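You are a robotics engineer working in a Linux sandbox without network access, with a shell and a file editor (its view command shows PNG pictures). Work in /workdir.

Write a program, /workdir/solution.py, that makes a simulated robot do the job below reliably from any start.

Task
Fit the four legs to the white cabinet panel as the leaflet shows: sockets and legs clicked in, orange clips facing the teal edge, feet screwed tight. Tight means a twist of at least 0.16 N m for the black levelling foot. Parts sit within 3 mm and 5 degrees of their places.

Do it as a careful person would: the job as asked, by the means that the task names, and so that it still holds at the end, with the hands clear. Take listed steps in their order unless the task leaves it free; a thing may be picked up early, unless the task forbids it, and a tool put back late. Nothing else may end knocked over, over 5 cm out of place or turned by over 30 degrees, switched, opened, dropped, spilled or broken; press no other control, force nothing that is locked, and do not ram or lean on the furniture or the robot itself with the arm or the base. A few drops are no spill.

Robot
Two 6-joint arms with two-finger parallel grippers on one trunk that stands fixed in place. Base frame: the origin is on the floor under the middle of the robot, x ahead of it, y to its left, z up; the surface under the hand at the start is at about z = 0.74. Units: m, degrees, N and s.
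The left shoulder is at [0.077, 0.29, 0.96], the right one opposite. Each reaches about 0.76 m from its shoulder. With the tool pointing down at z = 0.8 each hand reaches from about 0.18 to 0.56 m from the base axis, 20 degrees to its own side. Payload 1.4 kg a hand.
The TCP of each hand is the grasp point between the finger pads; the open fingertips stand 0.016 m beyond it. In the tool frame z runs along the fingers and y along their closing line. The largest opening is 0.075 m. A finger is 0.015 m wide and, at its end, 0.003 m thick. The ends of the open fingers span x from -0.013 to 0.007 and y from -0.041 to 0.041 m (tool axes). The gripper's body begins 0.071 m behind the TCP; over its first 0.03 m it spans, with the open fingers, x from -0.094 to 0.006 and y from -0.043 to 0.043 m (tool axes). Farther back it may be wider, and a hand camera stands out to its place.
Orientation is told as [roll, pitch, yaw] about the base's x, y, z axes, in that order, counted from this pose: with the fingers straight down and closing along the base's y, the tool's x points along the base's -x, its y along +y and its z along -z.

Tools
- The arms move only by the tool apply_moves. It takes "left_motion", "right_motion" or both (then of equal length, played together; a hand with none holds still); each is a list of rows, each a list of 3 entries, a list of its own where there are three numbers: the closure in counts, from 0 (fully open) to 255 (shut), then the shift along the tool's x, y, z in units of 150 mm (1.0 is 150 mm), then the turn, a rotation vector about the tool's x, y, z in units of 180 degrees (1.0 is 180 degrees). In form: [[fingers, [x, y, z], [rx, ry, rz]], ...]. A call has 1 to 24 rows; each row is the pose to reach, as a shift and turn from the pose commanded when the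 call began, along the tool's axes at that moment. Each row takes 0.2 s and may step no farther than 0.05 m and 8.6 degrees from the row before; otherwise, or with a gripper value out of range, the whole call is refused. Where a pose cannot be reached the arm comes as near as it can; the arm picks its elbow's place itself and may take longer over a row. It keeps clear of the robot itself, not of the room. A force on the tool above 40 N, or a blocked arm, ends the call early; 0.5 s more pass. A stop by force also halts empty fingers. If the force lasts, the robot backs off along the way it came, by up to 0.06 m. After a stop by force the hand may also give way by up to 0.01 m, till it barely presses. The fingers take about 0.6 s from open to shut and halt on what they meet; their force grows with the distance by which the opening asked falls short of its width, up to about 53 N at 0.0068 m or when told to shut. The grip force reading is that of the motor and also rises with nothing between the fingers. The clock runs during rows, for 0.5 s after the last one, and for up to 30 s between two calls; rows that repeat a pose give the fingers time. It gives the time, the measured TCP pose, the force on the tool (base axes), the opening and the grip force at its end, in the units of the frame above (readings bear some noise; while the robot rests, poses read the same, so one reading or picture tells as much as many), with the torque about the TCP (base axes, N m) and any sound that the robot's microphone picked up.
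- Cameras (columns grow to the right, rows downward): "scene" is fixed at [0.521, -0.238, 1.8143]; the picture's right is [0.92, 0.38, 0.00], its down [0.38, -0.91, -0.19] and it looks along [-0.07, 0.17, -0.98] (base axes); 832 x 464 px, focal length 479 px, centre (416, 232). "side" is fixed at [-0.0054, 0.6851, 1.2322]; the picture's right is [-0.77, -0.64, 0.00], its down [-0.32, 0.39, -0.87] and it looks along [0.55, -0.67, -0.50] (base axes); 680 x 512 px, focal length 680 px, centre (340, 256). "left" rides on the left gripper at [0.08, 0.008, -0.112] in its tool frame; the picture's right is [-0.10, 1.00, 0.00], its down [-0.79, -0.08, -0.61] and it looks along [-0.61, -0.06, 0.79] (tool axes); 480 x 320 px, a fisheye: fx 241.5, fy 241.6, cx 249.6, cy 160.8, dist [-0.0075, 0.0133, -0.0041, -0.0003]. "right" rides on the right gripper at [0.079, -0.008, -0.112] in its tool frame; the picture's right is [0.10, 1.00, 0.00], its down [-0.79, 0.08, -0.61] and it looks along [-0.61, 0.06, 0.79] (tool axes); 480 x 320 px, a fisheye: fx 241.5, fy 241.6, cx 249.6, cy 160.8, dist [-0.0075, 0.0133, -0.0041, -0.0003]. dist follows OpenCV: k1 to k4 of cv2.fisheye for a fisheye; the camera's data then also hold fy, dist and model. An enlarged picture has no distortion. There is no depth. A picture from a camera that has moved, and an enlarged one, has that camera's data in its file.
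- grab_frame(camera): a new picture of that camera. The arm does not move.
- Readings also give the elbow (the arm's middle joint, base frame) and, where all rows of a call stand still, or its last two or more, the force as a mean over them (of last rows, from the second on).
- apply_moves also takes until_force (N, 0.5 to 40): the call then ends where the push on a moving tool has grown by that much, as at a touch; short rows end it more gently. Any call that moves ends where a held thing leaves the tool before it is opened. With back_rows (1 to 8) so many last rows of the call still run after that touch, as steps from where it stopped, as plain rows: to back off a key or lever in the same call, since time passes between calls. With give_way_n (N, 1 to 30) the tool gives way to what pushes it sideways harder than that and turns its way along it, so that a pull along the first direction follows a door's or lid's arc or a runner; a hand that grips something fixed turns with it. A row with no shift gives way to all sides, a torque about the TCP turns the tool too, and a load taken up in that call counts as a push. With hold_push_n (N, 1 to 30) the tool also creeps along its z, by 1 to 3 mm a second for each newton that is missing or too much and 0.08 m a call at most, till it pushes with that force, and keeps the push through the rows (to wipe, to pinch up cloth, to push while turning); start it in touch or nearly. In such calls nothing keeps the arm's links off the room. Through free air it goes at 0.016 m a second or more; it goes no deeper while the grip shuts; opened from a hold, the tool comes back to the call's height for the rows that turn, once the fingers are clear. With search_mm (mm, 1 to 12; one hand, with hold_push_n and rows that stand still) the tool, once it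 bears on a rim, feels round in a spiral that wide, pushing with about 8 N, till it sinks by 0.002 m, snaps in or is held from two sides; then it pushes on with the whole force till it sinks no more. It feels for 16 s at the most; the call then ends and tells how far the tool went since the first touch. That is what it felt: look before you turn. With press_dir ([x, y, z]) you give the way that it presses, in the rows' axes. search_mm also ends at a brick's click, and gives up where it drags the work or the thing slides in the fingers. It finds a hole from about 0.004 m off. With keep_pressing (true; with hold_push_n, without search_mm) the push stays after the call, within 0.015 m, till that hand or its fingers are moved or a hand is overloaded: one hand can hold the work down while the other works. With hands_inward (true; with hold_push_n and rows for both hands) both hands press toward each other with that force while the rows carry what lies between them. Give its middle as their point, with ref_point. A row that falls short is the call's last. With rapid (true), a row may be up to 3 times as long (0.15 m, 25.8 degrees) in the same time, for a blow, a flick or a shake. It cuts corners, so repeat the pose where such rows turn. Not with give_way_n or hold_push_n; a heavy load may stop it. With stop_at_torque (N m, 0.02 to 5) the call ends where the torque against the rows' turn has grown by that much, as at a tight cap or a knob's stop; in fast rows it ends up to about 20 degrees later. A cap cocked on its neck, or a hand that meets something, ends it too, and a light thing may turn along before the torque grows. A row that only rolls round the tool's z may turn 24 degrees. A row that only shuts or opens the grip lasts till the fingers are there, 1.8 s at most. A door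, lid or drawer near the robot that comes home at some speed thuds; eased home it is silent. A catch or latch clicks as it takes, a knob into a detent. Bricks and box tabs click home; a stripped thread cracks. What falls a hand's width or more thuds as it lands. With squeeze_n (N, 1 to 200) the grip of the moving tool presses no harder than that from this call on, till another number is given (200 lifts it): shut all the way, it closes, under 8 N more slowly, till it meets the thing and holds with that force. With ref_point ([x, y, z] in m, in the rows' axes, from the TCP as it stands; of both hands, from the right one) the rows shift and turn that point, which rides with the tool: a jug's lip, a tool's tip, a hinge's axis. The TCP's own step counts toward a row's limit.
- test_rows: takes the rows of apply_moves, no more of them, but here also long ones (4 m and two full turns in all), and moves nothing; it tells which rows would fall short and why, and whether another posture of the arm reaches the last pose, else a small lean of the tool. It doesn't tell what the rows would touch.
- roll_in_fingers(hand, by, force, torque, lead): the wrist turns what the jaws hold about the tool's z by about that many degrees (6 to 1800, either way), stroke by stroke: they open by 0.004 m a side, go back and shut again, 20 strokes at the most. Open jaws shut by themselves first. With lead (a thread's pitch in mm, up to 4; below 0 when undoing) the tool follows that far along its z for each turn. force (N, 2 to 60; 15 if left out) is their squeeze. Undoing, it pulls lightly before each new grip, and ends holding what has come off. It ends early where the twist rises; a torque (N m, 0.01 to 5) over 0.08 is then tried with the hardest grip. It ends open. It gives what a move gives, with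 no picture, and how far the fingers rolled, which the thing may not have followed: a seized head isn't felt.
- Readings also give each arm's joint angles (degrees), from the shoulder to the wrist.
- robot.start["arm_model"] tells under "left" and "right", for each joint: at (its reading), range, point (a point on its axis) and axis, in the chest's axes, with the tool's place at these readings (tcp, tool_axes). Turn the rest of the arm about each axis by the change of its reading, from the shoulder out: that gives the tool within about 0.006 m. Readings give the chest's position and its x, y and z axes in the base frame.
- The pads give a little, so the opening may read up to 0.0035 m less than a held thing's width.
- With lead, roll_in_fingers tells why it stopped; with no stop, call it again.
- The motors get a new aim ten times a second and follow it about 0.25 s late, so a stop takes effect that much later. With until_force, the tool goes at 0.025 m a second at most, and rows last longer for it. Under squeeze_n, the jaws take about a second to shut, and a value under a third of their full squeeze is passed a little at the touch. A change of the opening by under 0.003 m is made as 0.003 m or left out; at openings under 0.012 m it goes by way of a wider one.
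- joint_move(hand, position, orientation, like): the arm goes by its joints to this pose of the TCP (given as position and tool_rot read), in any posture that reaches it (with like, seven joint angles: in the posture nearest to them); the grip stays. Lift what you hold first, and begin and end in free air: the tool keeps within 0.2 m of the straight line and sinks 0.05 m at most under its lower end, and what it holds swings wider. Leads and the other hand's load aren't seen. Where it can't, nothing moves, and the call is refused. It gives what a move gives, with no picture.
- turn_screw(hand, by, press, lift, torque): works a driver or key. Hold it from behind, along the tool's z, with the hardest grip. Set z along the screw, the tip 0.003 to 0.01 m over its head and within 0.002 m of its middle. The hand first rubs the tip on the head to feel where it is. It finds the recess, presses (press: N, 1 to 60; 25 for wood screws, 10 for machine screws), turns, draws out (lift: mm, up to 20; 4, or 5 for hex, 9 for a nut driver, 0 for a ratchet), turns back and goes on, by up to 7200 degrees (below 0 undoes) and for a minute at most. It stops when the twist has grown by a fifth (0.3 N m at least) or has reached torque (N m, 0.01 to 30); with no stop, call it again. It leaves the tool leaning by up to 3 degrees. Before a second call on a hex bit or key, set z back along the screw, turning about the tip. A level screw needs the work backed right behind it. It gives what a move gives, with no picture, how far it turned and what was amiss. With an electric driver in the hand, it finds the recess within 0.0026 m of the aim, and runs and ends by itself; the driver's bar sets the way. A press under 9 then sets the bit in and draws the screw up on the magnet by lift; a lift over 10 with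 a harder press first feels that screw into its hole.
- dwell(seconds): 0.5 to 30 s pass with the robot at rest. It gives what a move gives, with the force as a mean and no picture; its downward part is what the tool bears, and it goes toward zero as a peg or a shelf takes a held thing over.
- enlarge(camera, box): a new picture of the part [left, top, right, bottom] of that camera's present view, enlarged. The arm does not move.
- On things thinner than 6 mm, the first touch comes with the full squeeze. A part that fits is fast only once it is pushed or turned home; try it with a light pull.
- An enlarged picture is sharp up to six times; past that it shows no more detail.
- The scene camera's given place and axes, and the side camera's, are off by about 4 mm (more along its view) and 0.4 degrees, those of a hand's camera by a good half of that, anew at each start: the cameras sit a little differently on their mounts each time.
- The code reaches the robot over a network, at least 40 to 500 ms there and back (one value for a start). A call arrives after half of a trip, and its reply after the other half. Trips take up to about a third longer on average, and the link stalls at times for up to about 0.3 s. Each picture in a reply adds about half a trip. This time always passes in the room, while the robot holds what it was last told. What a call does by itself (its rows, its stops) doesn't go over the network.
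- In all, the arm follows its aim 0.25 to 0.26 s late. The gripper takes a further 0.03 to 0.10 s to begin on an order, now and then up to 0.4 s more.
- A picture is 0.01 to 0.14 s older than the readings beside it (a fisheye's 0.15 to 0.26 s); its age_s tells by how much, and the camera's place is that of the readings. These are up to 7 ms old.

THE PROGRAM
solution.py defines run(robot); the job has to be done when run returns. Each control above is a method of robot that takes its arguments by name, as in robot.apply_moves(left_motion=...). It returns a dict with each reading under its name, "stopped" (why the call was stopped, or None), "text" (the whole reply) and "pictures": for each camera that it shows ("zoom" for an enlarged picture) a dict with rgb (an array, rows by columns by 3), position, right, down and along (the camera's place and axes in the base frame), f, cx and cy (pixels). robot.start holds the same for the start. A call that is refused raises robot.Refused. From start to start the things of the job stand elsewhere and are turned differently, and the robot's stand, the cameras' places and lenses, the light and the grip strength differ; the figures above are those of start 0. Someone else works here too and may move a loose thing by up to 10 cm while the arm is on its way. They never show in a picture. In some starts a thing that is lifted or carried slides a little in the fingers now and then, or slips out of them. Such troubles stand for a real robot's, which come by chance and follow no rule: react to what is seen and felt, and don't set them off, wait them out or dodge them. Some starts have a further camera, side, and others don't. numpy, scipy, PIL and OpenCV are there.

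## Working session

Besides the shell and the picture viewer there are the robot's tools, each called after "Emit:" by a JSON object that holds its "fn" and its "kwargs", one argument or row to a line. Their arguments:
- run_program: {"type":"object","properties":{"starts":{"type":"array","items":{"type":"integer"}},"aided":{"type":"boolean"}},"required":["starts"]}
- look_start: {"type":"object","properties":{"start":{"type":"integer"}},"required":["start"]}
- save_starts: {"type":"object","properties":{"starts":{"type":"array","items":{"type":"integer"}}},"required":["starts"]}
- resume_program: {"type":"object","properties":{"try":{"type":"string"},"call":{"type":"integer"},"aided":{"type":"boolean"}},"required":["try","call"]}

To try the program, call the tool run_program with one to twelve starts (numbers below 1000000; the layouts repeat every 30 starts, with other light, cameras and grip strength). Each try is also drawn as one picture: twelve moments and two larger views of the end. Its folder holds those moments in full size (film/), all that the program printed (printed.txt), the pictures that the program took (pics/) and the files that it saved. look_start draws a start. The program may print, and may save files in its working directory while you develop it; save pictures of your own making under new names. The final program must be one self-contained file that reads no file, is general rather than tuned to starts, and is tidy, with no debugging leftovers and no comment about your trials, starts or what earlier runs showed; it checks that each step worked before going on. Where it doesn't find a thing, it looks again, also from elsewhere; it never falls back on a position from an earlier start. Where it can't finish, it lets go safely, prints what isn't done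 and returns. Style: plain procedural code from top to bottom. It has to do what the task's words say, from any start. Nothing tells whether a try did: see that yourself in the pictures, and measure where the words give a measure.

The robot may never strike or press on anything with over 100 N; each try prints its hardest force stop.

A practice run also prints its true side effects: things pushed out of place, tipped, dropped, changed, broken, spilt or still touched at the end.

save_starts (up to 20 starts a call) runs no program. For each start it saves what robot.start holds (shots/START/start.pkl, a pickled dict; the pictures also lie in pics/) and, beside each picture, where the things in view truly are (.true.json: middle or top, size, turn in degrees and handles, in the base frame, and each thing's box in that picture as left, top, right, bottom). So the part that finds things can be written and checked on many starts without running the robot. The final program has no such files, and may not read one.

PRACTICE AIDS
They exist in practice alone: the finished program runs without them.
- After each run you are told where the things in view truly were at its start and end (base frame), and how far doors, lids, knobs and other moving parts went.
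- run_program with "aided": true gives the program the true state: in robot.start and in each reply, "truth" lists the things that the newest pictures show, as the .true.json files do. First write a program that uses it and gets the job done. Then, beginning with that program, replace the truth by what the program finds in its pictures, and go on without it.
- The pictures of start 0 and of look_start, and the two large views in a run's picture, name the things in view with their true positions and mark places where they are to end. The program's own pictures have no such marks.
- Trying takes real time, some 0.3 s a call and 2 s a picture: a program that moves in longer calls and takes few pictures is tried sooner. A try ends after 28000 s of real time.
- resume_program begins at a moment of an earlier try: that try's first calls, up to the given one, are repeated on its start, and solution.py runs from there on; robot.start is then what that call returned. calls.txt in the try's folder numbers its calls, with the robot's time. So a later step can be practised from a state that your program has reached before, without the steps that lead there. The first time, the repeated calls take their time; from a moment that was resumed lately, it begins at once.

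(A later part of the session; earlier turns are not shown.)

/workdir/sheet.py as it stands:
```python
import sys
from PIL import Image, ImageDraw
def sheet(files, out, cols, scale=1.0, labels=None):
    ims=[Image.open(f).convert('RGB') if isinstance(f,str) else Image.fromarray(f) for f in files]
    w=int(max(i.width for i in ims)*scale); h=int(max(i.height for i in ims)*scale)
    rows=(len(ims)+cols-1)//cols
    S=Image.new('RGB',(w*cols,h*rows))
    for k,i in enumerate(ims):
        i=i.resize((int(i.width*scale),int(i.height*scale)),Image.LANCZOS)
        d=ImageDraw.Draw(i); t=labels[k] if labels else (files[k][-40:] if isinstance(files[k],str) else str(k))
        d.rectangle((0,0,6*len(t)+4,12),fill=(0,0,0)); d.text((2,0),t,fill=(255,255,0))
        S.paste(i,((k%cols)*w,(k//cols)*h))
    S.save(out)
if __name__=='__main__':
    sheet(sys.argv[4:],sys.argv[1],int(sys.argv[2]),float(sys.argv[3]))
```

```bash
cd /workdir; cat src/d_plan.py
```

```text
# ---------------------------------------------------------------- keeping clear

# Balls that stand for a part in the hand: x, y, z, radius.
PART_BALLS = {
    "socket": [(0, 0, 0.02, 0.028)],
    "leg": [(0, 0, z, 0.018) for z in (0.012, 0.037, 0.063, 0.088)],
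    "clip": [(0, 0, 0.008, 0.023), (0.036, -0.015, 0.008, 0.012), (0.036, 0.015, 0.008, 0.012)],
    "foot": [(0, 0, 0.02, 0.028)],
}
# Balls along the arm: the link, then x, y, z, radius.
ARM_BALLS = np.array([(2, 0, 0, 0.1, 0.045), (2, 0, 0, 0.18, 0.042), (3, 0, 0, 0, 0.042), (4, 0, 0, 0, 0.04),
                      (4, -0.036, 0, 0, 0.032), (5, 0, 0, 0.04, 0.035)])


def hand_balls(gap):
    """Balls that fill the gripper and its camera: x, y, z in the tool frame, radius, and the room it should have."""
    balls = []
    for count, z in enumerate((0.0145, 0.006, -0.006, -0.02, -0.036, -0.05), 2):
        radius = np.interp(z, (-0.055, 0.016), (0.011, 0.0015))
        front = np.interp(z, (-0.052, 0.016), (-0.094, -0.007))
        balls += [(x, side * (gap / 2 + radius), z, radius, 0.0042 - 0.08 * z)
                  for x in np.linspace(front + 1.4 * radius, 0.006 - radius, count) for side in (-1, 1)]
    balls += [(x, y, -0.077, 0.016, 0.009) for x in (-0.08, -0.056, -0.032, -0.008) for y in (-0.029, 0, 0.029)]
    balls += [(x, y, -0.1, 0.016, 0.011) for x in (-0.08, -0.044, -0.008) for y in (-0.029, 0.029)]
    balls += [(x, 0, -0.125, 0.013, 0.01) for x in (0.01, 0.033, 0.056)]
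    camera = carry(shift(0.086, 0, -0.117) @ spin("y", -38 * DEG), box_corners((-0.008, -0.016, -0.008, 0.008, 0.016, 0.008)))
    return np.array(balls + [(*corner, 0.006, 0.009) for corner in camera])


def obstacles(without=None):
    return [thing for thing in JOB["fixtures"] + JOB["loose"] + JOB["fitted"] + [JOB["panel"]] if thing is not without]


def distance_to(things, points):
    """How far each point is from the nearest of the things, up to 0.1 m."""
    flat = points.reshape(-1, 3)
    nearest = np.full(len(flat), 0.1)
    for thing in things:
        hull = carry(thing["pose"], hull_points(thing["kind"]))
        near = np.arange(len(flat))
        for axis in (2, 1, 0):
            values = flat[near, axis]
            near = near[(values > hull[:, axis].min() - 0.07) & (values < hull[:, axis].max() + 0.07)]
        if len(near):
            nearest[near] = np.minimum(nearest[near], distance(thing["kind"], carry(inverse(thing["pose"]), flat[near])))
    return nearest.reshape(points.shape[:-1])


def clearances(hand, q, balls, things):
    """For each row of motor angles, the room round each of these balls and of the arm's, and what it should be."""
    frames = true_links(hand, q)
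    points = [carry(frames[:, 6], balls[:, :3])] + [carry(frames[:, int(ball[0])], ball[1:4])[:, None]
                                                    for ball in ARM_BALLS]
    room = distance_to(things, np.concatenate(points, 1))
    for link, size in ((1, UPPER_ARM), (2, FOREARM)):
        local = carry(inverse(frames[:, link]), points[0])
        local[..., 2] -= np.clip(local[..., 2], 0, size)
        room[:, :len(balls)] = np.minimum(room[:, :len(balls)], length(local) - 0.042)
    return room - np.append(balls[:, 3], ARM_BALLS[:, 4]), np.append(balls[:, 4], [0.012] * len(ARM_BALLS))


def rate(hand, tools, gap, things, ways=((0, 0),), costs=0.0):
    """Add to the costs of tool poses for tight places and joints; inf rules a pose out.

    Each pose is tried raised and drawn back along the fingers by each pair of lengths in ways.
    """
    flat = tools.reshape(-1, 4, 4)
    worst = np.where(np.isfinite(costs) & (tools[..., 2, 2] < 0.2), 0, np.inf).ravel()
    for up, back in ways:
        alive = np.flatnonzero(np.isfinite(worst))
        q = motor_angles(hand, shift(z=up) @ flat[alive] @ shift(z=-back))
        worst[alive[slack(q) < 0]] = np.inf
        alive, q = alive[slack(q) >= 0], q[slack(q) >= 0]
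        room, wanted = clearances(hand, q, hand_balls(gap), things)
        ease = (room / wanted).min(1)
        cost = 6 * np.maximum(1.3 - ease, 0) ** 2 + 2 * np.maximum(1 - slack(q) / (12 * DEG), 0) ** 2
        worst[alive] = np.maximum(worst[alive], np.where((room > 0.4 * wanted - 0.0008).all(1), cost, np.inf))
    return costs + worst.reshape(tools.shape[:-2])


def route(hand, start, goal, gap, held, margin=0.025):
    """Waypoints from start to goal (motor angles) that keep the margin from all things, or None."""
    balls, things = hand_balls(gap), obstacles()
    if held:
        extra = np.array(PART_BALLS[held["kind"]])
        balls = np.vstack([balls, np.c_[carry(held["grip"], extra[:, :3]), extra[:, 3], extra[:, 3]]])
    ends = np.array([start, goal])
    at_ends = clearances(hand, ends, balls, things)[0].min(1)

    def is_clear(q):
        moved = vector_of((inverse(links(hand, ends)[:, None, 6]) @ links(hand, q)[:, 6]).reshape(-1, 4, 4))
        away = (length(moved[:, :3]) + 0.1 * length(moved[:, 3:])).reshape(2, -1)
        need = np.minimum((at_ends[:, None] - 0.002 + 0.15 * away).min(0), margin)
        return clearances(hand, q, balls, things)[0].min(1) > need

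    known = {}

    def is_open(first, second):
        key = first.tobytes() + second.tobytes()
        if key not in known:
            known[key] = is_clear(np.linspace(first, second, int(np.abs(second - first).max() / 0.04) + 4)[1:-1]).all()
        return known[key]

    if is_open(start, goal):
        return [goal]
    vias = [start + share * (goal - start) - (0, back, fold, 0, 0, 0) for share in (0, 0.15, 0.5, 0.85, 1)
            for back in (0.12, 0.25, 0.45, 0.7) for fold in (-0.25, 0, 0.15)]
    vias = np.vstack([vias, ends.repeat(40, 0) + JOB["chance"].normal((0, -0.2, 0, 0, 0, 0), 0.2, (80, 6))])
    vias = vias[slack(vias) > 0]
    vias = vias[is_clear(vias)]
    weights = np.array([1, 1, 1, 0.5, 0.4, 0.25])
    lengths = length((vias - start) * weights)[:, None] + length((vias[:, None] - vias) * weights) + length(
        (vias - goal) * weights) - 0.15 * np.eye(len(vias))
    for first, second in zip(*np.unravel_index(np.argsort(lengths, axis=None), lengths.shape)):
        way = [start, vias[first], vias[second], goal]
        if all(is_open(way[k], way[k + 1]) for k in (0, 2, 1)):
            return way[1:]
        if len(known) > 400:
            break
    return None


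# ---------------------------------------------------------------- choosing grips

WIDTH = {"socket": 0.044, "leg": 0.032, "clip": 0.044, "foot": 0.0556}
OPENING = {"socket": 0.060, "leg": 0.041, "clip": 0.060, "foot": 0.072}
# Heights of a part's lower end over the panel: where it meets its hole or leg, and where it then comes to rest.
RIM = {"socket": 0.0, "leg": 0.028, "clip": 0.105, "foot": 0.105}
SEAT = {"socket": -0.012, "leg": 0.005, "clip": 0.028, "foot": 0.096}
HOVER, LIFT, DRAG = 0.045, 0.018, 0.065


def grips(kind, awkward=False):
    """Tool poses in a part's frame, by the turn about its axis and the style of grip, and what each costs.

    A style is a tilt from the axis, a height on it, and how far the tool stays short of it.
    """
    styles = []
    for tilt in np.arange(-90, 91, 3.75 if awkward and kind != "leg" else 7.5) * DEG:
        tip = 0.008 * np.cos(tilt) + 0.007 * abs(np.sin(tilt))
        height, short = {"socket": (0.02 + tip, 0.008), "clip": (0.004 + tip, 0.008), "foot": (0.029, 0.004),
                         "leg": (0.078, 0.007)}[kind]
        styles.append((tilt, height, short, 0 if kind == "leg" else 0.6 * tilt**2))
        if awkward and kind != "leg" and abs(tilt) > 30 * DEG:
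            styles.append((tilt, height, 0.013, 2 + 0.6 * tilt**2))
    if awkward and kind == "leg":
        styles += [(side * tilt * DEG, height, short, 300 * (short - 0.007) + 1) for side in (-1, 1)
                   for tilt in range(45, 150, 15) for height in (0.015, 0.05, 0.085) for short in (0.007, 0.011, 0.0145)]
    tilt, height, short, costs = np.array(styles).T
    azimuth = np.arange(0, 360, 7.5 if awkward else 10)[:, None] * DEG
    tools = shift(z=height) @ spin("z", azimuth) @ pointing(0, tilt) @ shift(z=-short)
    balls = hand_balls(WIDTH[kind] + 0.005)
    tried = tools if kind == "clip" else tools[:1]
    fits = (distance(kind, carry(tried, balls[:, :3])) - balls[:, 3]).min(-1) > 0.0015
    return tools, np.where(fits, costs, np.inf) + 0 * azimuth


def seat(kind, hole):
    return JOB["panel"]["pose"] @ shift(*HOLES[hole]) @ shift(z=SEAT[kind])


def strain(hand, tools, force):
    """The cost of pressing down with that force, by how far the soft joints have to be wound up."""
    wound = motor_angles(hand, tools, -force * UP)
    cost = (np.abs(wound - motor_angles(hand, tools)).max(-1) / (13 * DEG)) ** 4
    return np.where(slack(wound) > -2 * DEG, np.minimum(cost, 4), 4)


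def placing_costs(hand, kind, hole, tools, costs=0.0):
    """The costs of putting a part in at this hole, for tool poses given in its frame."""
    tools, top = seat(kind, hole) @ tools, RIM[kind] - SEAT[kind] + 0.03
    ways = [(up, 0) for up in np.linspace(0, top, int(top / 0.03) + 2)]
    costs = rate(hand, tools, OPENING[kind], obstacles(), ways, costs)
    return costs + (strain(hand, tools, 24) if kind == "socket" else 1 - tools[..., 2, 2] ** 2)


def picking_costs(hand, part, tools, costs=0.0):
    """The costs of taking a part up or putting it down, for tool poses given in its frame."""
    tools, gap, things = part["pose"] @ tools, OPENING[part["kind"]], obstacles(part)
    costs = np.where(tools[..., 2, 2] < -0.4, costs, np.inf)
    costs = rate(hand, tools, gap, things + [part], ((0, 0), (0, 0.02), (0, HOVER)), costs)
    return np.maximum(costs, rate(hand, tools, gap, things, ((LIFT, 0), (LIFT, 0.03)), usable(costs)))


def usable(costs):
    return np.where(np.isinf(costs), np.inf, 0.0)


def turned_freely(kind, costs):
    """A round part may be put down with any turn about its axis."""
    return costs if kind == "clip" else costs.min(0)


def tilt_of(pose):
    return np.arccos(np.clip(pose[2, 2], -1, 1)) / DEG


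def free_spots(part):
    """The part in poses in which it could be put down for a new grip, at the roomiest spots near the arms."""
    kind = part["kind"]
    points = np.stack(np.meshgrid(np.arange(0.26, 0.62, 0.02), np.arange(-0.5, 0.5, 0.02), TABLE + 0.02), -1)
    points = points.reshape(-1, 3)[on_table(points.reshape(-1, 3), 0.07)]
    on_panel = np.abs(carry(inverse(JOB["panel"]["pose"]), points)[:, :2] / (0.06, 0.09)).max(1) < 1
    things = [thing for thing in obstacles(part) if thing["kind"] not in ("table", "panel")]
    room = np.where(on_panel, distance_to(things, points + 0.02 * UP), distance_to(things + [JOB["panel"]], points))
    merits = np.where(room > (0.058 if kind == "leg" else 0.046), np.minimum(room, 0.07), -np.inf)
    merits -= 0.05 * length(points[:, :2] - (0.38, 0)) + JOB["chance"].uniform(0, 0.005, len(points))
    spots = []
    while np.isfinite(merits.max()) and len(spots) < 6:
        spots.append(points[merits.argmax()])
        merits[length(points - spots[-1]) < 0.08] = -np.inf
    tilts = (90,) if kind == "leg" else [tilt for tilt in RESTS[kind] if tilt == 0 or 60 < tilt < tilt_of(part["pose"]) + 20]
    return [{"kind": kind, "pose": resting(kind, spot, tilt, azimuth * DEG)} for spot in spots for tilt in tilts
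            for azimuth in (range(0, 360, 45) if tilt or kind == "clip" else [0])]


def best_of(costs):
    """The least of the costs, with a little chance in it so that a second try goes another way, and its index."""
    costs = costs + JOB["chance"].uniform(0, 0.02 + 0.3 * JOB["setbacks"], costs.shape)
    return costs.min(), np.unravel_index(costs.argmin(), costs.shape)


def pick_options(parts, awkward):
    """Each hand on each of the parts, with the costs of its grips; places where a grip has failed cost more."""
    options = []
    for part in parts:
        misses = sum(length(middle(part["kind"], part["pose"]) - point) < 0.02 for point in JOB["misses"])
        options += [(hand, part, picking_costs(hand, part, *grips(part["kind"], awkward)) + 3 * misses) for hand in HANDS]
    return [option for option in options if np.isfinite(option[2]).any()]


def staging_plans(options, placing):
    """Plans to put one of the parts down where a better grip can be had; placing holds the costs from then on."""
    plans = []
    for hand in HANDS:
        mine = [option for option in options if option[0] == hand]
        if not mine:
            continue
        kind = mine[0][1]["kind"]
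        (tools, costs), (plain_tools, plain_costs) = grips(kind, True), grips(kind)
        easiest = turned_freely(kind, np.min([option[2] for option in mine], 0))
        for spot in free_spots(mine[0][1]):
            worthwhile = (np.abs((spot["pose"] @ tools)[..., 2, 1]) < 0.1) & (easiest < easiest.min() + 4)
            putting = turned_freely(kind, picking_costs(hand, spot, tools, np.where(worthwhile, 0, np.inf)))
            if np.isfinite(putting).any():
                onward = min(picking_costs(other, spot, plain_tools, plain_costs + placing[other]).min() for other in HANDS)
                onward = 4 + min(onward, 30 + tilt_of(spot["pose"]) / 10)
                plans += [{"cost": best_of(picking + putting + onward)[0], "hand": hand, "part": part, "tools": tools,
                           "costs": costs + putting, "spot": spot} for _, part, picking in mine]
    return plans


def drag_plans(part):
    """Plans to pull a part out of an awkward place with the shut fingertips."""
    kind, chance, count = part["kind"], JOB["chance"], 60000
    centre, things = middle(kind, part["pose"]), obstacles(part)
    if tilt_of(part["pose"]) < 60 and kind in ("leg", "foot"):
        return []
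    tips = carry(part["pose"], chance.uniform((-0.03, -0.03, 0), (0.03, 0.03, HEIGHT[kind]), (count, 3)))
    tools = shift(*tips.T) @ pointing(chance.uniform(0, 2 * np.pi, count), chance.uniform(0, 65 * DEG, count)) @ spin(
        "z", chance.uniform(0, 2 * np.pi, count)) @ shift(z=-0.016)
    toward = np.arctan2(-0.5 * centre[1], 0.42 - centre[0])
    swerve = chance.uniform(-70, 70, count) * DEG
    ways = spin("z", toward + swerve)[:, :3, 0]

    def apart(tools, moved, balls):
        points = carry(inverse(part["pose"]) @ shift(*moved.T) @ tools, balls[:, :3])
        return (distance(kind, points) - balls[:, 3]).min(1)

    fingertips = hand_balls(0)[:10]
    bites = np.min([apart(tools, step * ways, fingertips) for step in (0.008, 0.012, 0.016, 0.02, 0.024)], 0)
    keep = (bites < -0.003) & (apart(tools, 0 * ways, fingertips) > 0.001) & (tips[:, 2] < centre[2] + 0.006)
    tools, ways, costs = tools[keep], ways[keep], swerve[keep] ** 2 + 150 * (tips[keep, 2] - TABLE)
    costs[np.min([apart(tools @ shift(z=-back), 0 * ways, hand_balls(0)) for back in (0, 0.01, 0.02)], 0) < 0] = np.inf
    for step in (0.03, DRAG):
        costs += 100 * np.maximum(0.03 - distance_to([t for t in things if t["kind"] != "table"], centre + step * ways), 0)
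    plans = []
    for hand in HANDS:
        total = rate(hand, tools, 0, things, ((0, 0), (0, HOVER)), costs)
        total = np.maximum(total, rate(hand, shift(*(DRAG * ways).T) @ tools, 0, things, ((0, 0), (0.03, 0)),
                                       costs + usable(total)))
        if np.isfinite(total).any():
            cost, index = best_of(total)
            plans.append({"cost": 12 + cost, "hand": hand, "part": part, "tool": tools[index], "way": ways[index]})
    return plans


def choose(kind, hole):
    """The best plan for getting a part of this kind to the hole, or at least nearer to it."""
    parts, plans, placing = [part for part in JOB["loose"] if part["kind"] == kind], [], {}

    def least():
        return min((plan["cost"] for plan in plans), default=np.inf)

    for awkward in (False, True):
        if least() < 7:
            break
        tools, costs = grips(kind, awkward)
        options = pick_options(parts, awkward)
        if awkward and kind == "leg":
            break
        placing[awkward] = {hand: turned_freely(kind, placing_costs(hand, kind, hole, tools, usable(costs)))
                            for hand in HANDS}
        for hand, part, picking in options:
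            way = length(part["pose"][:2, 3] - seat(kind, hole)[:2, 3])
            plans.append({"cost": best_of(picking + placing[awkward][hand] + way)[0], "hand": hand, "part": part,
                          "tools": tools, "costs": costs + placing[awkward][hand]})
    if least() > 7:
        plans += staging_plans(options, placing[False])
    if least() > 14:
        plans += [plan for part in parts for plan in drag_plans(part)]
    if np.isinf(least()):
        raise Setback(f"no {kind} can be reached")
    return min(plans, key=lambda plan: plan["cost"])
```

```bash
cd /workdir; cat exp.py; cat t6.py; cat offl.py
```

```text
import pickle
FINGER = ((0.008, 0.018, 0.003), (-0.009, 0.018, 0.003), (0.008, -0.072, 0.024), (-0.094, -0.052, 0.024))
def run(robot):
    JOB.update(robot=robot,readings=robot.start,snaps=0,scene_lift=0.0); out={'truth':robot.start['truth'],'views':[],'tiles':[]}
    for hand in HANDS:
        p=robot.start['pictures'][hand]
        ARM[hand]={'errors':np.zeros(24),'fingers':0,'camera':inverse(read_pose(hand))@camera_pose(p),'lens':np.array([p['f'],p['cx'],p['cy']])}
    park={h:np.array([s*80,-10,105,80,0,0])*DEG for h,s in zip(HANDS,(1,-1))}
    for hand in HANDS: joint_move(hand,park[hand])
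    def small(v): return dict(v,rgb=v['rgb'].astype(np.uint8))
    whole=scene_view(); out['whole']=small(whole); out['ARM']=ARM
    k=min(6,(whole['pose'][2,3]-TABLE)/whole['f']/0.001); w,h=832/k,464/k
    X,Y=np.meshgrid(np.arange(0.14,0.85,0.02),np.arange(-0.56,0.57,0.02)); px=project(whole,np.c_[X.ravel(),Y.ravel(),X.ravel()*0+TABLE]); px=px[within(whole,px)]
    lo,hi=px.min(0),px.max(0); n=np.ceil((hi-lo)/[w,h]).astype(int)
    for x in np.linspace(lo[0],max(hi[0]-w,lo[0]),n[0]):
        for y in np.linspace(lo[1],max(hi[1]-h,lo[1]),n[1]):
            if ((px>[x,y])&(px<[x+w,y+h])).all(1).any(): out['tiles'].append(small(scene_view([x,y,min(x+w,832),min(y+h,464)])))
    T=ask('grab_frame',camera='scene')['truth']; out['truth']=T
    pn=[t for t in T if 'panel' in t['name']][0]; c=np.array(pn['centre']); c[2]=0.758
    corners=carry(shift(*c)@spin('z',pn['yaw']*DEG),[(x,y,0) for x in (-.15,.15) for y in (-.123,.123)])
    rng=np.random.default_rng(0)
    for hand in HANDS:
        N=6000; tool=shift(*(c+rng.uniform([-0.2,-0.35,0.13],[0.08,0.35,0.24],(N,3))).T)@pointing(rng.uniform(-np.pi,np.pi,N),rng.uniform(-25,45,N)*DEG)
        q=motor_angles(hand,tool); px=fisheye_pixels(hand,tool,corners)
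        ok=(slack(q)>5*DEG)&((px>(80,20))&(px<(420,230))).all((1,2))&(tool[:,0,3]>0.27)&(tool[:,1,3]*SHOULDER[hand][1]>-0.04)&(carry(tool,(0.086,0,-0.117))[:,2]>0.93)
        q=q[ok]; chosen=[q[np.argmin(length(q-np.median(q,0)))]]
        while len(chosen)<8: chosen.append(q[np.argmax(np.min([length(q-c_) for c_ in chosen],0))])
        set_fingers(hand,0)
        for q in chosen:
            joint_move(hand,q); drive(hand,[q],rest=0)
            out['views'].append((hand,read_angles(hand),small(hand_view(hand,corners,25))))
        set_fingers(hand,0.07)
        for t in [t for t in T if any(w in t['name'] for w in ('leg','foot','clip')) and t['centre'][1]*SHOULDER[hand][1]>0]:
            e=np.array(t['centre']); N=3000; tool=shift(*(e+rng.uniform([-0.08,-0.04,0.09],[0.04,0.04,0.15],(N,3))).T)@pointing(rng.uniform(-np.pi,np.pi,N),rng.uniform(-25,50,N)*DEG)
            q=motor_angles(hand,tool); box=e+np.array([(x,y,z) for x in(-.05,.05) for y in(-.05,.05) for z in(-.02,.02)]); px=fisheye_pixels(hand,tool,box)
            ok=(slack(q)>3*DEG)&((px>(120,10))&(px<(380,190))).all((1,2))&(tool[:,0,3]>0.27)&(tool[:,1,3]>-0.36)&(tool[:,0,3]<c[0]+0.15)&(carry(tool,(0.086,0,-0.117))[:,2]>0.93)
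            if not ok.any(): continue
            q=q[ok][0]; up=read_angles(hand)-[0,0.25,0,0,0,0]; drive(hand,[up,q-[0,0.25,0,0,0,0],q],rest=2); v=small(hand_view(hand,box,20))
            out.setdefault('parts',[]).append((hand,read_angles(hand),v,t))
        drive(hand,[read_angles(hand)-[0,0.3,0,0,0,0]])
        joint_move(hand,park[hand])
    pickle.dump(out,open('data.pkl','wb'))
from offl import *
MARKS=np.concatenate([top_corners('panel'),HOLES])
def solve(hand,sights,panel):
    q=np.array([s[0] for s in sights]); on=np.array([s[1] for s in sights]); seen=np.array([s[2] for s in sights])
    def misses(x):
        errors=x*ERROR_SPREAD
        cameras=true_links(hand,q,errors)[:,6]@ARM[hand]['camera']@pose_of(errors[18:])@on
        rays=unit(carry(inverse(cameras)@panel,MARKS))
        return np.append((rays-seen)/0.002,x)
    r=least_squares(misses,ARM[hand]['errors']/ERROR_SPREAD,loss='soft_l1',f_scale=2); ARM[hand]['errors']=r.x*ERROR_SPREAD
    return np.sqrt((r.fun[:-24].reshape(len(q),-1)**2).mean(1))*0.002*1000
out={}
for f in sorted(glob.glob('runs/01[89]*/data.pkl')):
    D=pickle.load(open(f,'rb')); v=big(D['whole']); ARM.update(D['ARM'])
    p=find_panel(v); m=mosaic(D); hide(m,[]); p=fit(m,'panel',p['pose'],(0.005,0.005,0.01,0.003,0.003,0.05),(0.003,0.002,0.001,0.001)); panel=level(p['pose'],PANEL_TOP)
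    T=[t for t in D['truth'] if 'panel' in t['name']][0]; off=carry(panel,(0.003,0,0))-T['centre']; off[2]=0
    for hand in HANDS:
        sights=[]; log=[]; t0=time.time()
        for h,q,view in D['views']:
            if h!=hand: continue
            view=big(view); e=ARM[hand]['errors']; view['pose']=true_links(hand,q)[6]@ARM[hand]['camera']@pose_of(e[18:])@view['on_camera']; hide(view,[])
            wide=len(sights)<3
            r=fit(view,'panel',panel,(0.02,0.02,0.02,0.08,0.08,0.08),(0.03,0.03,0.02,0.015,0.01,0.006,0.004,0.002,0.001,0.001))
            d=vector_of(inverse(panel)@r['pose']); log.append(f"{r['share']:.2f}/{length(d[:3])*1000:.1f}/{length(d[3:])/DEG:.1f}")
            if r['share']>0.7:
                sights.append((q,view['on_camera'],unit(carry(inverse(view['pose'])@r['pose'],MARKS)))); res=solve(hand,sights,panel)
        print(f[10:16],hand[0],' '.join(log),'rms mrad',res.max().round(1),round(time.time()-t0,1))
    out[f]=(pickle.loads(pickle.dumps(ARM)),panel,off)
pickle.dump(out,open('v/cal.pkl','wb'))
import pickle,glob,sys,time
from sheet import sheet
for f in sorted(glob.glob('/workdir/src/[a-y]_*.py')): exec(open(f).read())
np.set_printoptions(precision=4,suppress=True,linewidth=150)
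def big(v): return dict({k:x for k,x in v.items() if k not in('grey','panel','clip','open')},rgb=v['rgb'].astype(np.float32))
def draw(view,things,im=None,col=(0,255,0),sc=1):
    im=np.ascontiguousarray(view['rgb'].astype(np.uint8)) if im is None else im
    for t in things:
        if t['kind'] in HEIGHT or t['kind']=='panel':
            for p in visible_edges(view,t['kind'],t['pose'],0.003)[1]*sc: cv2.circle(im,(int(p[0]),int(p[1])),0,col,-1)
            if t['kind']=='leg': p=project(view,carry(t['pose'],(0,0,0.085)))*sc; cv2.circle(im,(int(p[0]),int(p[1])),3,(255,0,0),-1)
        elif t['kind'] in BOXES:
            cv2.polylines(im,[(project(view,carry(t['pose'],top_corners(t['kind'])))*sc).astype(np.int32)],True,(0,255,255),1)
    return im
KIND={'socket':'black leg socket','leg':'grey cabinet leg','clip':'orange plinth clip','foot':'black levelling foot'}
def mosaic(D):
    whole=big(D['whole']); zoom=D['tiles'][0]['f']/whole['f']
    view = {"rgb": cv2.resize(whole["rgb"], None, fx=zoom, fy=zoom), "pose": whole["pose"], "f": whole["f"] * zoom, "centre": whole["centre"] * zoom, "hidden": []}
    for t in D['tiles']: paste(view,big(t))
    return view
def true_of(T,part):
    c=middle(part['kind'],part['pose']) if part['kind']!='clip' else carry(part['pose'],(0.009,0,0.008))
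    t=min([t for t in T if t['name'] in KIND.values()],key=lambda t:length(np.array(t['centre'])-c))
    return t,c-t['centre']
```

```bash
cd /workdir; cat plansim.py; ls runs; cat runs/009_start0/calls.txt | head -60; ls start0/pics
```

```text
from offl import *
L=pickle.load(open('v/layouts.pkl','rb'))
for s in map(int,sys.argv[1:]):
    JOB.update(L[s],fitted=[],misses=[],setbacks=0,chance=np.random.default_rng(0))
    for h in HANDS: ARM[h]={'errors':np.zeros(24)}
    out=[]; t0=time.time()
    for kind in ('socket','leg','clip','foot'):
        holes=[2,3] if kind=='clip' else range(4)
        holes=sorted(holes,key=lambda k:-min(length(seat(kind,k)[:2,3]-SHOULDER[h][:2]) for h in HANDS))
        for hole in holes:
            txt=kind[0]+':'
            for n in range(5):
                try: plan=choose(kind,hole)
                except Setback as e:
                    txt+='FAIL'+str([np.round(middle(kind,p['pose'])[:2],2).tolist() for p in JOB['loose'] if p['kind']==kind]); JOB['fitted'].append({'kind':kind,'pose':seat(kind,hole)}); break
                txt+=f"{plan['cost']:.0f}"; part=plan['part']
                if 'way' in plan: part['pose']=shift(*plan['way']*0.045)@part['pose']; txt+='D'
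                elif 'spot' in plan: part['pose']=plan['spot']['pose']; txt+='>'
                else: JOB['loose']=[p for p in JOB['loose'] if p is not part]; JOB['fitted'].append({'kind':kind,'pose':seat(kind,hole)}); break
            out.append(txt)
    print(s,' '.join(out),round(time.time()-t0),'s',flush=True)
003_start0
004_start0
004_start11
005_start0
006_start0
007_start0
008_start0
009_start0
010_start0
011_start0
012_start0
013_start0
014_start0
015_start0
016_start0
017_start30
018_start37
019_start34
019_start35
019_start43
019_start44
019_start49
019_start50
019_start53
019_start59
1 1.5 s joint_move
2 2.7 s joint_move
3 3.8 s apply_moves
4 4.8 s apply_moves
5 5.9 s apply_moves
6 7.4 s apply_moves
7 8.4 s apply_moves
8 9.5 s apply_moves
9 10.6 s apply_moves
10 12.3 s apply_moves
11 13.9 s apply_moves
12 15.4 s apply_moves
13 16.5 s apply_moves
14 16.6 s enlarge
15 17.8 s apply_moves
16 18.9 s apply_moves
17 19.9 s apply_moves
18 20.8 s apply_moves
19 21.9 s apply_moves
20 22.9 s apply_moves
21 24.0 s apply_moves
22 25.3 s apply_moves
23 26.6 s apply_moves
24 27.9 s apply_moves
25 29.1 s apply_moves
26 30.4 s apply_moves
27 31.7 s apply_moves
28 32.9 s apply_moves
29 34.2 s apply_moves
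30 35.5 s apply_moves
31 36.8 s apply_moves
32 38.0 s apply_moves
33 39.3 s apply_moves
34 40.6 s apply_moves
35 41.9 s apply_moves
36 43.1 s apply_moves
37 44.4 s apply_moves
38 45.7 s apply_moves
39 46.9 s apply_moves
40 48.2 s apply_moves
41 49.5 s apply_moves
42 49.6 s enlarge
43 51.6 s apply_moves
44 52.7 s apply_moves
45 53.8 s apply_moves
46 55.2 s apply_moves
47 55.4 s enlarge
48 58.2 s apply_moves
49 59.2 s apply_moves
50 60.3 s apply_moves
51 61.4 s apply_moves
52 62.6 s apply_moves
53 63.7 s apply_moves
54 64.8 s apply_moves
55 65.8 s apply_moves
56 67.5 s apply_moves
57 69.4 s apply_moves
58 73.2 s apply_moves
59 74.3 s apply_moves
60 75.4 s apply_moves
000_left.json
000_left.png
000_right.json
000_right.png
000_scene.json
000_scene.png
000_side.json
000_side.png
```

View /workdir/start0/pics/000_scene.png

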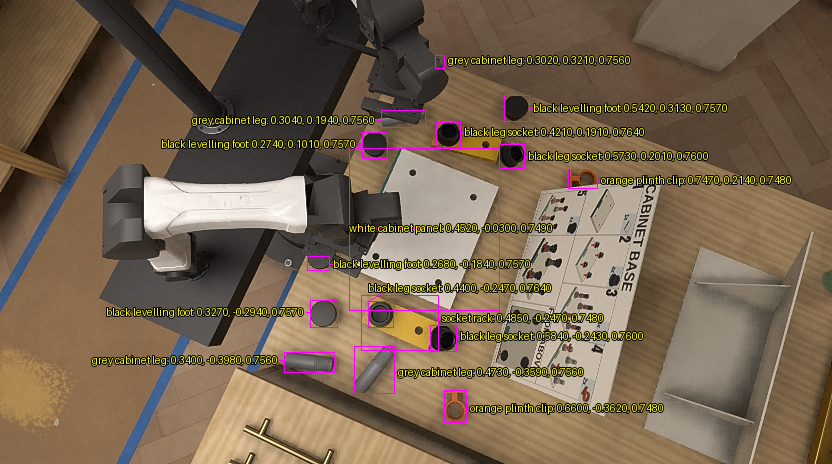

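View /workdir/start0/pics/000_side.png

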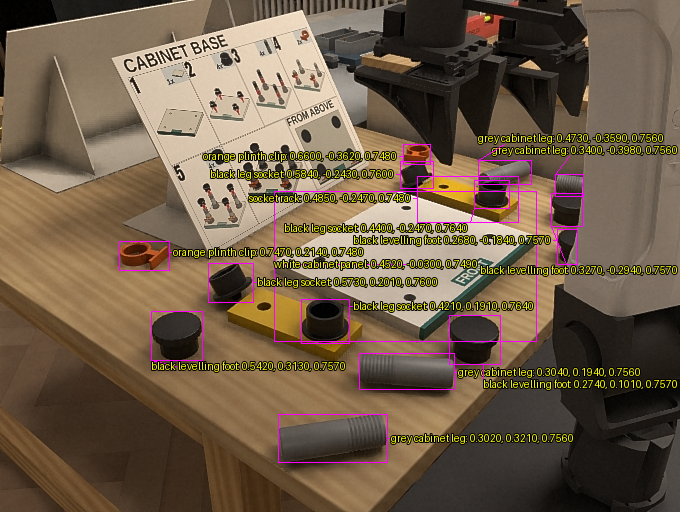

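```bash
cd /workdir; ls runs/013_start0 runs/014_start0 runs/015_start0 runs/016_start0; for r in 012 014 015 016; do echo == $r; tail -25 runs/${r}_start0/printed.txt | cut -c1-260; done
```

```text
runs/013_start0:
calls.txt
film
film.png
log.pkl
notes.txt
pics
printed.txt
solution.py
z_015_c2.png
z_022_c3.png
z_023_held.png
z_028_c4.png
z_037_c5.png
z_041_c6.png
z_044_c7.png
z_060_f0.png
z_061_held.png
z_071_f1.png

runs/014_start0:
calls.txt
film
film.png
log.pkl
notes.txt
pics
printed.txt
solution.py
z_015_f0.png
z_016_held.png
z_026_f1.png
z_028_roll.png
z_030_roll.png
z_032_roll.png
z_034_roll.png
z_036_roll.png
z_038_roll.png
z_040_roll.png

runs/015_start0:
calls.txt
film
film.png
log.pkl
notes.txt
pics
printed.txt
solution.py
z_103_end.png

runs/016_start0:
calls.txt
film
film.png
log.pkl
notes.txt
pics
printed.txt
solution.py
z_012_over.png
z_022_pulse14.png
z_024_pulse18.png
z_026_pulse22.png
z_028_pulse26.png
z_030_pulse30.png
== 012
Traceback (most recent call last):
  File "solution.py", line 126, in run
    tgo(h,t+[0,0,0.018],R,fine=3); look(h,t,'c4','clip')
                                   ~~~~^^^^^^^^^^^^^^^^^
  File "solution.py", line 113, in look
    def look(h,t,name,watch): snap('side',around('side',t,0.08),name); note(h,name,watch)
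                              ~~~~^^^^^^^^^^^^^^^^^^^^^^^^^^^^^^^^^^^
  File "solution.py", line 90, in snap
    r=call('enlarge',camera=cam,box=box) if box is not None else call('grab_frame',camera=cam)
      ~~~~^^^^^^^^^^^^^^^^^^^^^^^^^^^^^^
  File "solution.py", line 13, in call
    r=getattr(ST['robot'],name)(**k); ST['n']=ST.get('n',0)+1
Refused: 772 is not a number from 0 to 680
== 014
['time: 265.5', 'stops so far: 1, the hardest at 40 N', 'fingers rolled: 93.0', 'strokes: 5', 'stopped: the arm has no room for the strokes']
['time: 321.7', 'stops so far: 1, the hardest at 40 N', 'fingers rolled: 3.0', 'strokes: 3', 'stopped: the arm has no room for the strokes']
['time: 379.2', 'stops so far: 1, the hardest at 40 N', 'fingers rolled: 3.0', 'strokes: 3', 'stopped: the arm has no room for the strokes']
['time: 433.5', 'stops so far: 1, the hardest at 40 N', 'fingers rolled: 3.0', 'strokes: 3', 'stopped: the arm has no room for the strokes']
['time: 483.0', 'stops so far: 1, the hardest at 40 N', 'fingers rolled: 3.0', 'strokes: 3', 'stopped: the arm has no room for the strokes']
['time: 547.5', 'stops so far: 1, the hardest at 40 N', 'fingers rolled: 3.0', 'strokes: 3']
['time: 595.7', 'stops so far: 1, the hardest at 40 N', 'fingers rolled: 0.0', 'strokes: 0', 'stopped: the grip shut on nothing']
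== 015
== 016
14 2 None
18 3 None
22 4 None
26 5 None
30 6 stopped in row 8 (right hand): the arm was blocked; the commanded pose is now the measured one
```

```bash
cd /workdir; cat dev_base.py | head -150; cat sheet.py truth.py
```

```text
import pickle, time
import numpy as np
from scipy.spatial.transform import Rotation as Rot
DOWN=np.diag([-1.,1,-1]); SIDE={'left':-1,'right':1}
LOG=[]; ST={}
def rv(v): return Rot.from_rotvec(v).as_matrix()
def vr(R): return Rot.from_matrix(R).as_rotvec()
def pose(h):
    r=ST['last']; return np.array(r[h+'_position']), Rot.from_euler('xyz',r[h+'_tool_rot'],degrees=True).as_matrix()@DOWN
def ori(az,tilt,roll=0):
    return Rot.from_euler('ZY',[az,-tilt],degrees=True).as_matrix()@DOWN@rv([0,0,np.radians(roll)])
def call(name,**k):
    r=getattr(ST['robot'],name)(**k); ST['n']=ST.get('n',0)+1
    if 'left_position' in r: ST['last']=r
    LOG.append((ST['n'],name,k,{a:b for a,b in r.items() if a!='pictures'},dict(ST.get('cmd',{}))))
    return r
def begin(robot):
    ST['robot']=robot; ST['last']=robot.start; ST['grip']={'left':0,'right':0}
    ST['cmd']={h:pose(h) for h in SIDE}
def jm(h,p,R):
    e=Rot.from_matrix(R@DOWN).as_euler('xyz',degrees=True)
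    ST['cmd'][h]=(np.array(p,float),R)
    return call('joint_move',hand=h,position=[float(x) for x in p],orientation=e.tolist())
def go(h,p=None,R=None,step=0.03,turn=7,hold=0,grip=None,**k):
    p0,R0=ST['cmd'][h]
    p=p0 if p is None else np.array(p,float); R=R0 if R is None else R
    if grip is not None: ST['grip'][h]=grip
    d=R0.T@(p-p0); w=vr(R0.T@R)
    n=int(min(24-hold,max(1,np.ceil(np.linalg.norm(d)/step),np.ceil(np.degrees(np.linalg.norm(w))/turn))))
    rows=[[ST['grip'][h],(d*t/0.15).tolist(),(w*t/np.pi).tolist()] for t in list(np.arange(1,n+1)/n)+[1]*hold]
    ST['cmd'][h]=(p,R)
    r=call('apply_moves',**{h+'_motion':rows},**k)
    ST['asked']=(p,R)
    if r['stopped']: ST['cmd'][h]=pose(h)
    return r
def brief(h,r=None,tag=''):
    r=r or ST['last']; p,R=pose(h); c=ST['cmd'][h]
    extra=[f'{k}: {v}' for k,v in r.items() if not k.startswith(('left_','right_','chest','time','text','truth','pictures','stopped','stops')) and 'joints allow' not in k]
    print(ST['n'],tag,'t',r['time'],'p',r[h+'_position'],'lag',((p-c[0])*1000).round(1),np.degrees(vr(R@c[1].T)).round(1),'F',r[h+'_wrist_force'],'T',r[h+'_torque'],'gap',r[h+'_finger_gap'],r[h+'_gripper_force'],r['stopped'] or '',extra or '')
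def dump(): pickle.dump(LOG,open('log.pkl','wb'))
def things(name,r=None): return [t for t in (r or ST['last']).get('truth',[]) if t['name'].endswith(name)]

def chain(q,s):
    a=s*q[0]; u=np.array([np.cos(a),np.sin(a),0]); Z=np.array([0,0,1.]); t=np.cross(Z,u)
    d=lambda t: np.sin(t)*u+np.cos(t)*Z
    phi=q[1]+q[2]+q[3]; Ra=Rot.from_euler('ZY',[a,phi-np.pi]).as_matrix()@DOWN
    R=Ra@Rot.from_euler('XZ',[s*(q[4]-np.pi/2),s*q[5]]).as_matrix()
    j1=np.array([0.06,-s*0.3,0.96]); j2=j1+0.02*u; j3=j2+0.264*d(q[1]); j4=j3+0.2523*d(q[1]+q[2]-np.radians(13.76)); W=j4+0.074*d(phi)
    return W+R@[0.044,0,0.1663],R,np.array([j1,j2,j3,j4,W,W]),np.array([s*Z,t,t,t,s*Ra[:,0],s*R[:,2]])
def grav(q,s):
    p,R,P,A=chain(q,s)
    com=[(P[1]+P[2])/2,(P[2]+P[3])/2,(P[3]+P[4])/2,P[4]+R@[0,0,0.02],P[4]+R@[0.012,0,0.08]]; m=[1.47,0.98,0.47,0.4,0.7]
    return np.array([sum(m[k-1]*np.cross(com[k-1]-P[j],[0,0,-9.81])@A[j] for k in range(max(j,1),6)) for j in range(6)])
def ik(p,R,s):
    W=p-R@[0.044,0,0.1663]; d=W-[0.06,-s*0.3,0.96]; a=np.arctan2(d[1],d[0]); u=np.array([np.cos(a),np.sin(a),0])
    phi=np.arctan2(R[:,2]@u,R[2,2])%(2*np.pi)
    M=(Rot.from_euler('ZY',[a,phi-np.pi]).as_matrix()@DOWN).T@R
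    b=np.arctan2(-M[1,2],M[2,2]); c=np.arctan2(-M[0,1],M[0,0])
    r=d@u-0.02-0.074*np.sin(phi); z=d[2]-0.074*np.cos(phi); D=np.hypot(r,z)
    e=np.arccos(np.clip((D*D-0.264**2-0.2523**2)/(2*0.264*0.2523),-1,1))
    q2=np.arctan2(r,z)-np.arctan2(0.2523*np.sin(e),0.264+0.2523*np.cos(e)); q3=e+np.radians(13.76)
    return np.array([s*a,q2,q3,phi-q2-q3,np.pi/2+s*b,s*c])
CAL={'left':([-0.42,0.64,-0.94,-4.09,-0.52,4.95],[0,0.03,0.09,0.17,-0.19,0],[-21.6,2.77,0.53,0.14,-1.06,0]),
     'right':([0.53,0.65,-0.25,2.3,1.45,1.34],[0,0.01,0.14,0.32,0.29,0],[10.57,-1.01,-0.74,-0.27,-1.06,0])}
def true_of(h,p,R):
    s=SIDE[h]; o,g,b=map(np.array,CAL[h]); q=ik(p,R,s); p,R,_,_=chain(q+np.radians(o+g*grav(q,s)),s)
    Rb=rv(np.radians(b[3:])); c=np.array([0.06,-s*0.3,0.92]); return c+Rb@(p-c)+b[:3]*1e-3,Rb@R
def read_of(h,p,R):
    s=SIDE[h]; o,g,b=map(np.array,CAL[h]); Rb=rv(np.radians(b[3:])); c=np.array([0.06,-s*0.3,0.92])
    q=ik(c+Rb.T@(p-b[:3]*1e-3-c),Rb.T@R,s); q=q-np.radians(o); q=q-np.radians(g*grav(q,s)); return chain(q,s)[:2]
def tpose(h): return true_of(h,*pose(h))
def tgo(h,p,R,fine=0,**k):
    pr,Rr=read_of(h,np.array(p,float),R); r=go(h,pr,Rr,**k)
    for i in range(fine):
        pm,Rm=pose(h); c=ST['cmd'][h]
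        if np.linalg.norm(pm-pr)<0.0006: break
        r=go(h,c[0]+(pr-pm)*0.8,rv(0.8*vr(Rr@Rm.T))@c[1],hold=1)
    return r
OUT=[]
def note(h,tag='',watch=None):
    r=ST['last']; p,R=tpose(h); c=ST['cmd'][h]; pm,Rm=pose(h); s=SIDE[h]
    extra=[f'{k}: {v}' for k,v in r.items() if not k.startswith(('left_','right_','chest','time','text','truth','pictures','stopped','stops')) and 'joints allow' not in k]
    w=''
    if watch:
        T=things(watch)
        if T: t=min(T,key=lambda t:np.linalg.norm(np.array(t['centre'])-p)); w=f"{t['centre']} y{t['yaw']} t{t['tilt']}"
    line=f"{ST['n']} {tag} p{(p*1000).round(1)} lag{((pm-c[0])*1000).round(0)} {np.linalg.norm(pm-ST.get('asked',c)[0])*1000:.0f}mm {np.degrees(np.linalg.norm(vr(Rm@ST.get('asked',c)[1].T))):.1f}deg q{np.degrees(ik(pm,Rm,s)-ik(*c,s)).round(1)} F{r.get(h+'_mean force',r[h+'_wrist_force'])} g{r[h+'_finger_gap']} {w} {r['stopped'] or ''} {extra or ''}"
    open('notes.txt','a').write(line+'\n')
def snap(cam,box=None,name=None):
    r=call('enlarge',camera=cam,box=box) if box is not None else call('grab_frame',camera=cam)
    pic=list(r['pictures'].values())[0]; from PIL import Image
    if name: Image.fromarray(pic['rgb']).save(f'z_{ST["n"]:03d}_{name}.png')
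    if 'truth' in r: ST['last']=dict(ST['last'],truth=r['truth'])
    return pic
def around(cam,P,m):
    if cam not in ST: ST[cam]=snap(cam)
    c=ST[cam]; d=np.array(P)-c['position']; z=d@c['along']; u=c['cx']+c['f']*(d@c['right'])/z; v=c['cy']+c['f']*(d@c['down'])/z; k=c['f']*m/z
    H,W=c['rgb'].shape[:2]; return [int(np.clip(u-k,0,W-20)),int(np.clip(v-k,0,H-20)),int(np.clip(u+k,20,W)),int(np.clip(v+k,20,H))]
np.set_printoptions(linewidth=200,suppress=True)
KP=np.array([80,80,80,10,10,10.])
def loaded(h,p,R,F,T=(0,0,0)):
    s=SIDE[h]; q=ik(*read_of(h,np.array(p,float),R),s); pp,RR,P,A=chain(q,s)
    tau=np.array([A[j]@(np.cross(pp-P[j],F)+T) for j in range(6)])
    return chain(q+tau*(1/KP+np.radians([0.03,0.03,0.1,0.28,0.25,0.2])),s)[:2]
def press(h,p,R,forces,watch):
    for f in forces:
        r=go(h,*loaded(h,p,R,np.array([0,0,-f])),hold=2,turn=3,step=0.015); note(h,f'push{f} rot{np.degrees(vr(tpose(h)[1]@R.T)).round(1)}',watch)
        if r['stopped'] or 'click' in r['text']: break
    return r
def relax(h):
    go(h,*pose(h),hold=2,turn=5); go(h,*pose(h),hold=1)
def shut(h): go(h,grip=255,hold=3)
def path(h,poses,grip=None,**k):
    p0,R0=ST['cmd'][h]
    if grip is not None: ST['grip'][h]=grip
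    rows=[];w0=np.zeros(3)
    for p,R in poses:
        w=vr(R0.T@R); n=np.linalg.norm(w)
        if n>1 and w@w0<0: w=w*(1-2*np.pi/n)
        w0=w; rows.append([ST['grip'][h],(R0.T@(p-p0)/0.15).tolist(),(w/np.pi).tolist()])
    ST['cmd'][h]=ST['asked']=poses[-1]
    r=call('apply_moves',**{h+'_motion':rows},**k)
    if r['stopped'] or any('out of reach' in x for x in r): ST['cmd'][h]=pose(h)
    return r
import sys
from PIL import Image, ImageDraw
def sheet(files, out, cols, scale=1.0, labels=None):
    ims=[Image.open(f).convert('RGB') if isinstance(f,str) else Image.fromarray(f) for f in files]
    w=int(max(i.width for i in ims)*scale); h=int(max(i.height for i in ims)*scale)
    rows=(len(ims)+cols-1)//cols
    S=Image.new('RGB',(w*cols,h*rows))
    for k,i in enumerate(ims):
        i=i.resize((int(i.width*scale),int(i.height*scale)),Image.LANCZOS)
        d=ImageDraw.Draw(i); t=labels[k] if labels else (files[k][-40:] if isinstance(files[k],str) else str(k))
        d.rectangle((0,0,6*len(t)+4,12),fill=(0,0,0)); d.text((2,0),t,fill=(255,255,0))
        S.paste(i,((k%cols)*w,(k//cols)*h))
    S.save(out)
if __name__=='__main__':
    sheet(sys.argv[4:],sys.argv[1],int(sys.argv[2]),float(sys.argv[3]))
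import json,glob,pickle
import numpy as np
def truth(s):
    T={}
    for f in glob.glob(f'/workdir/shots/{s}/pics/*.true.json'):
        for t in json.load(open(f))['things']:
            T[(t['name'],tuple(t.get('centre',t.get('top',[0]))))]=t
    return [T[k] for k in sorted(T)]
def start(s): return pickle.load(open(f'/workdir/shots/{s}/start.pkl','rb'))
```

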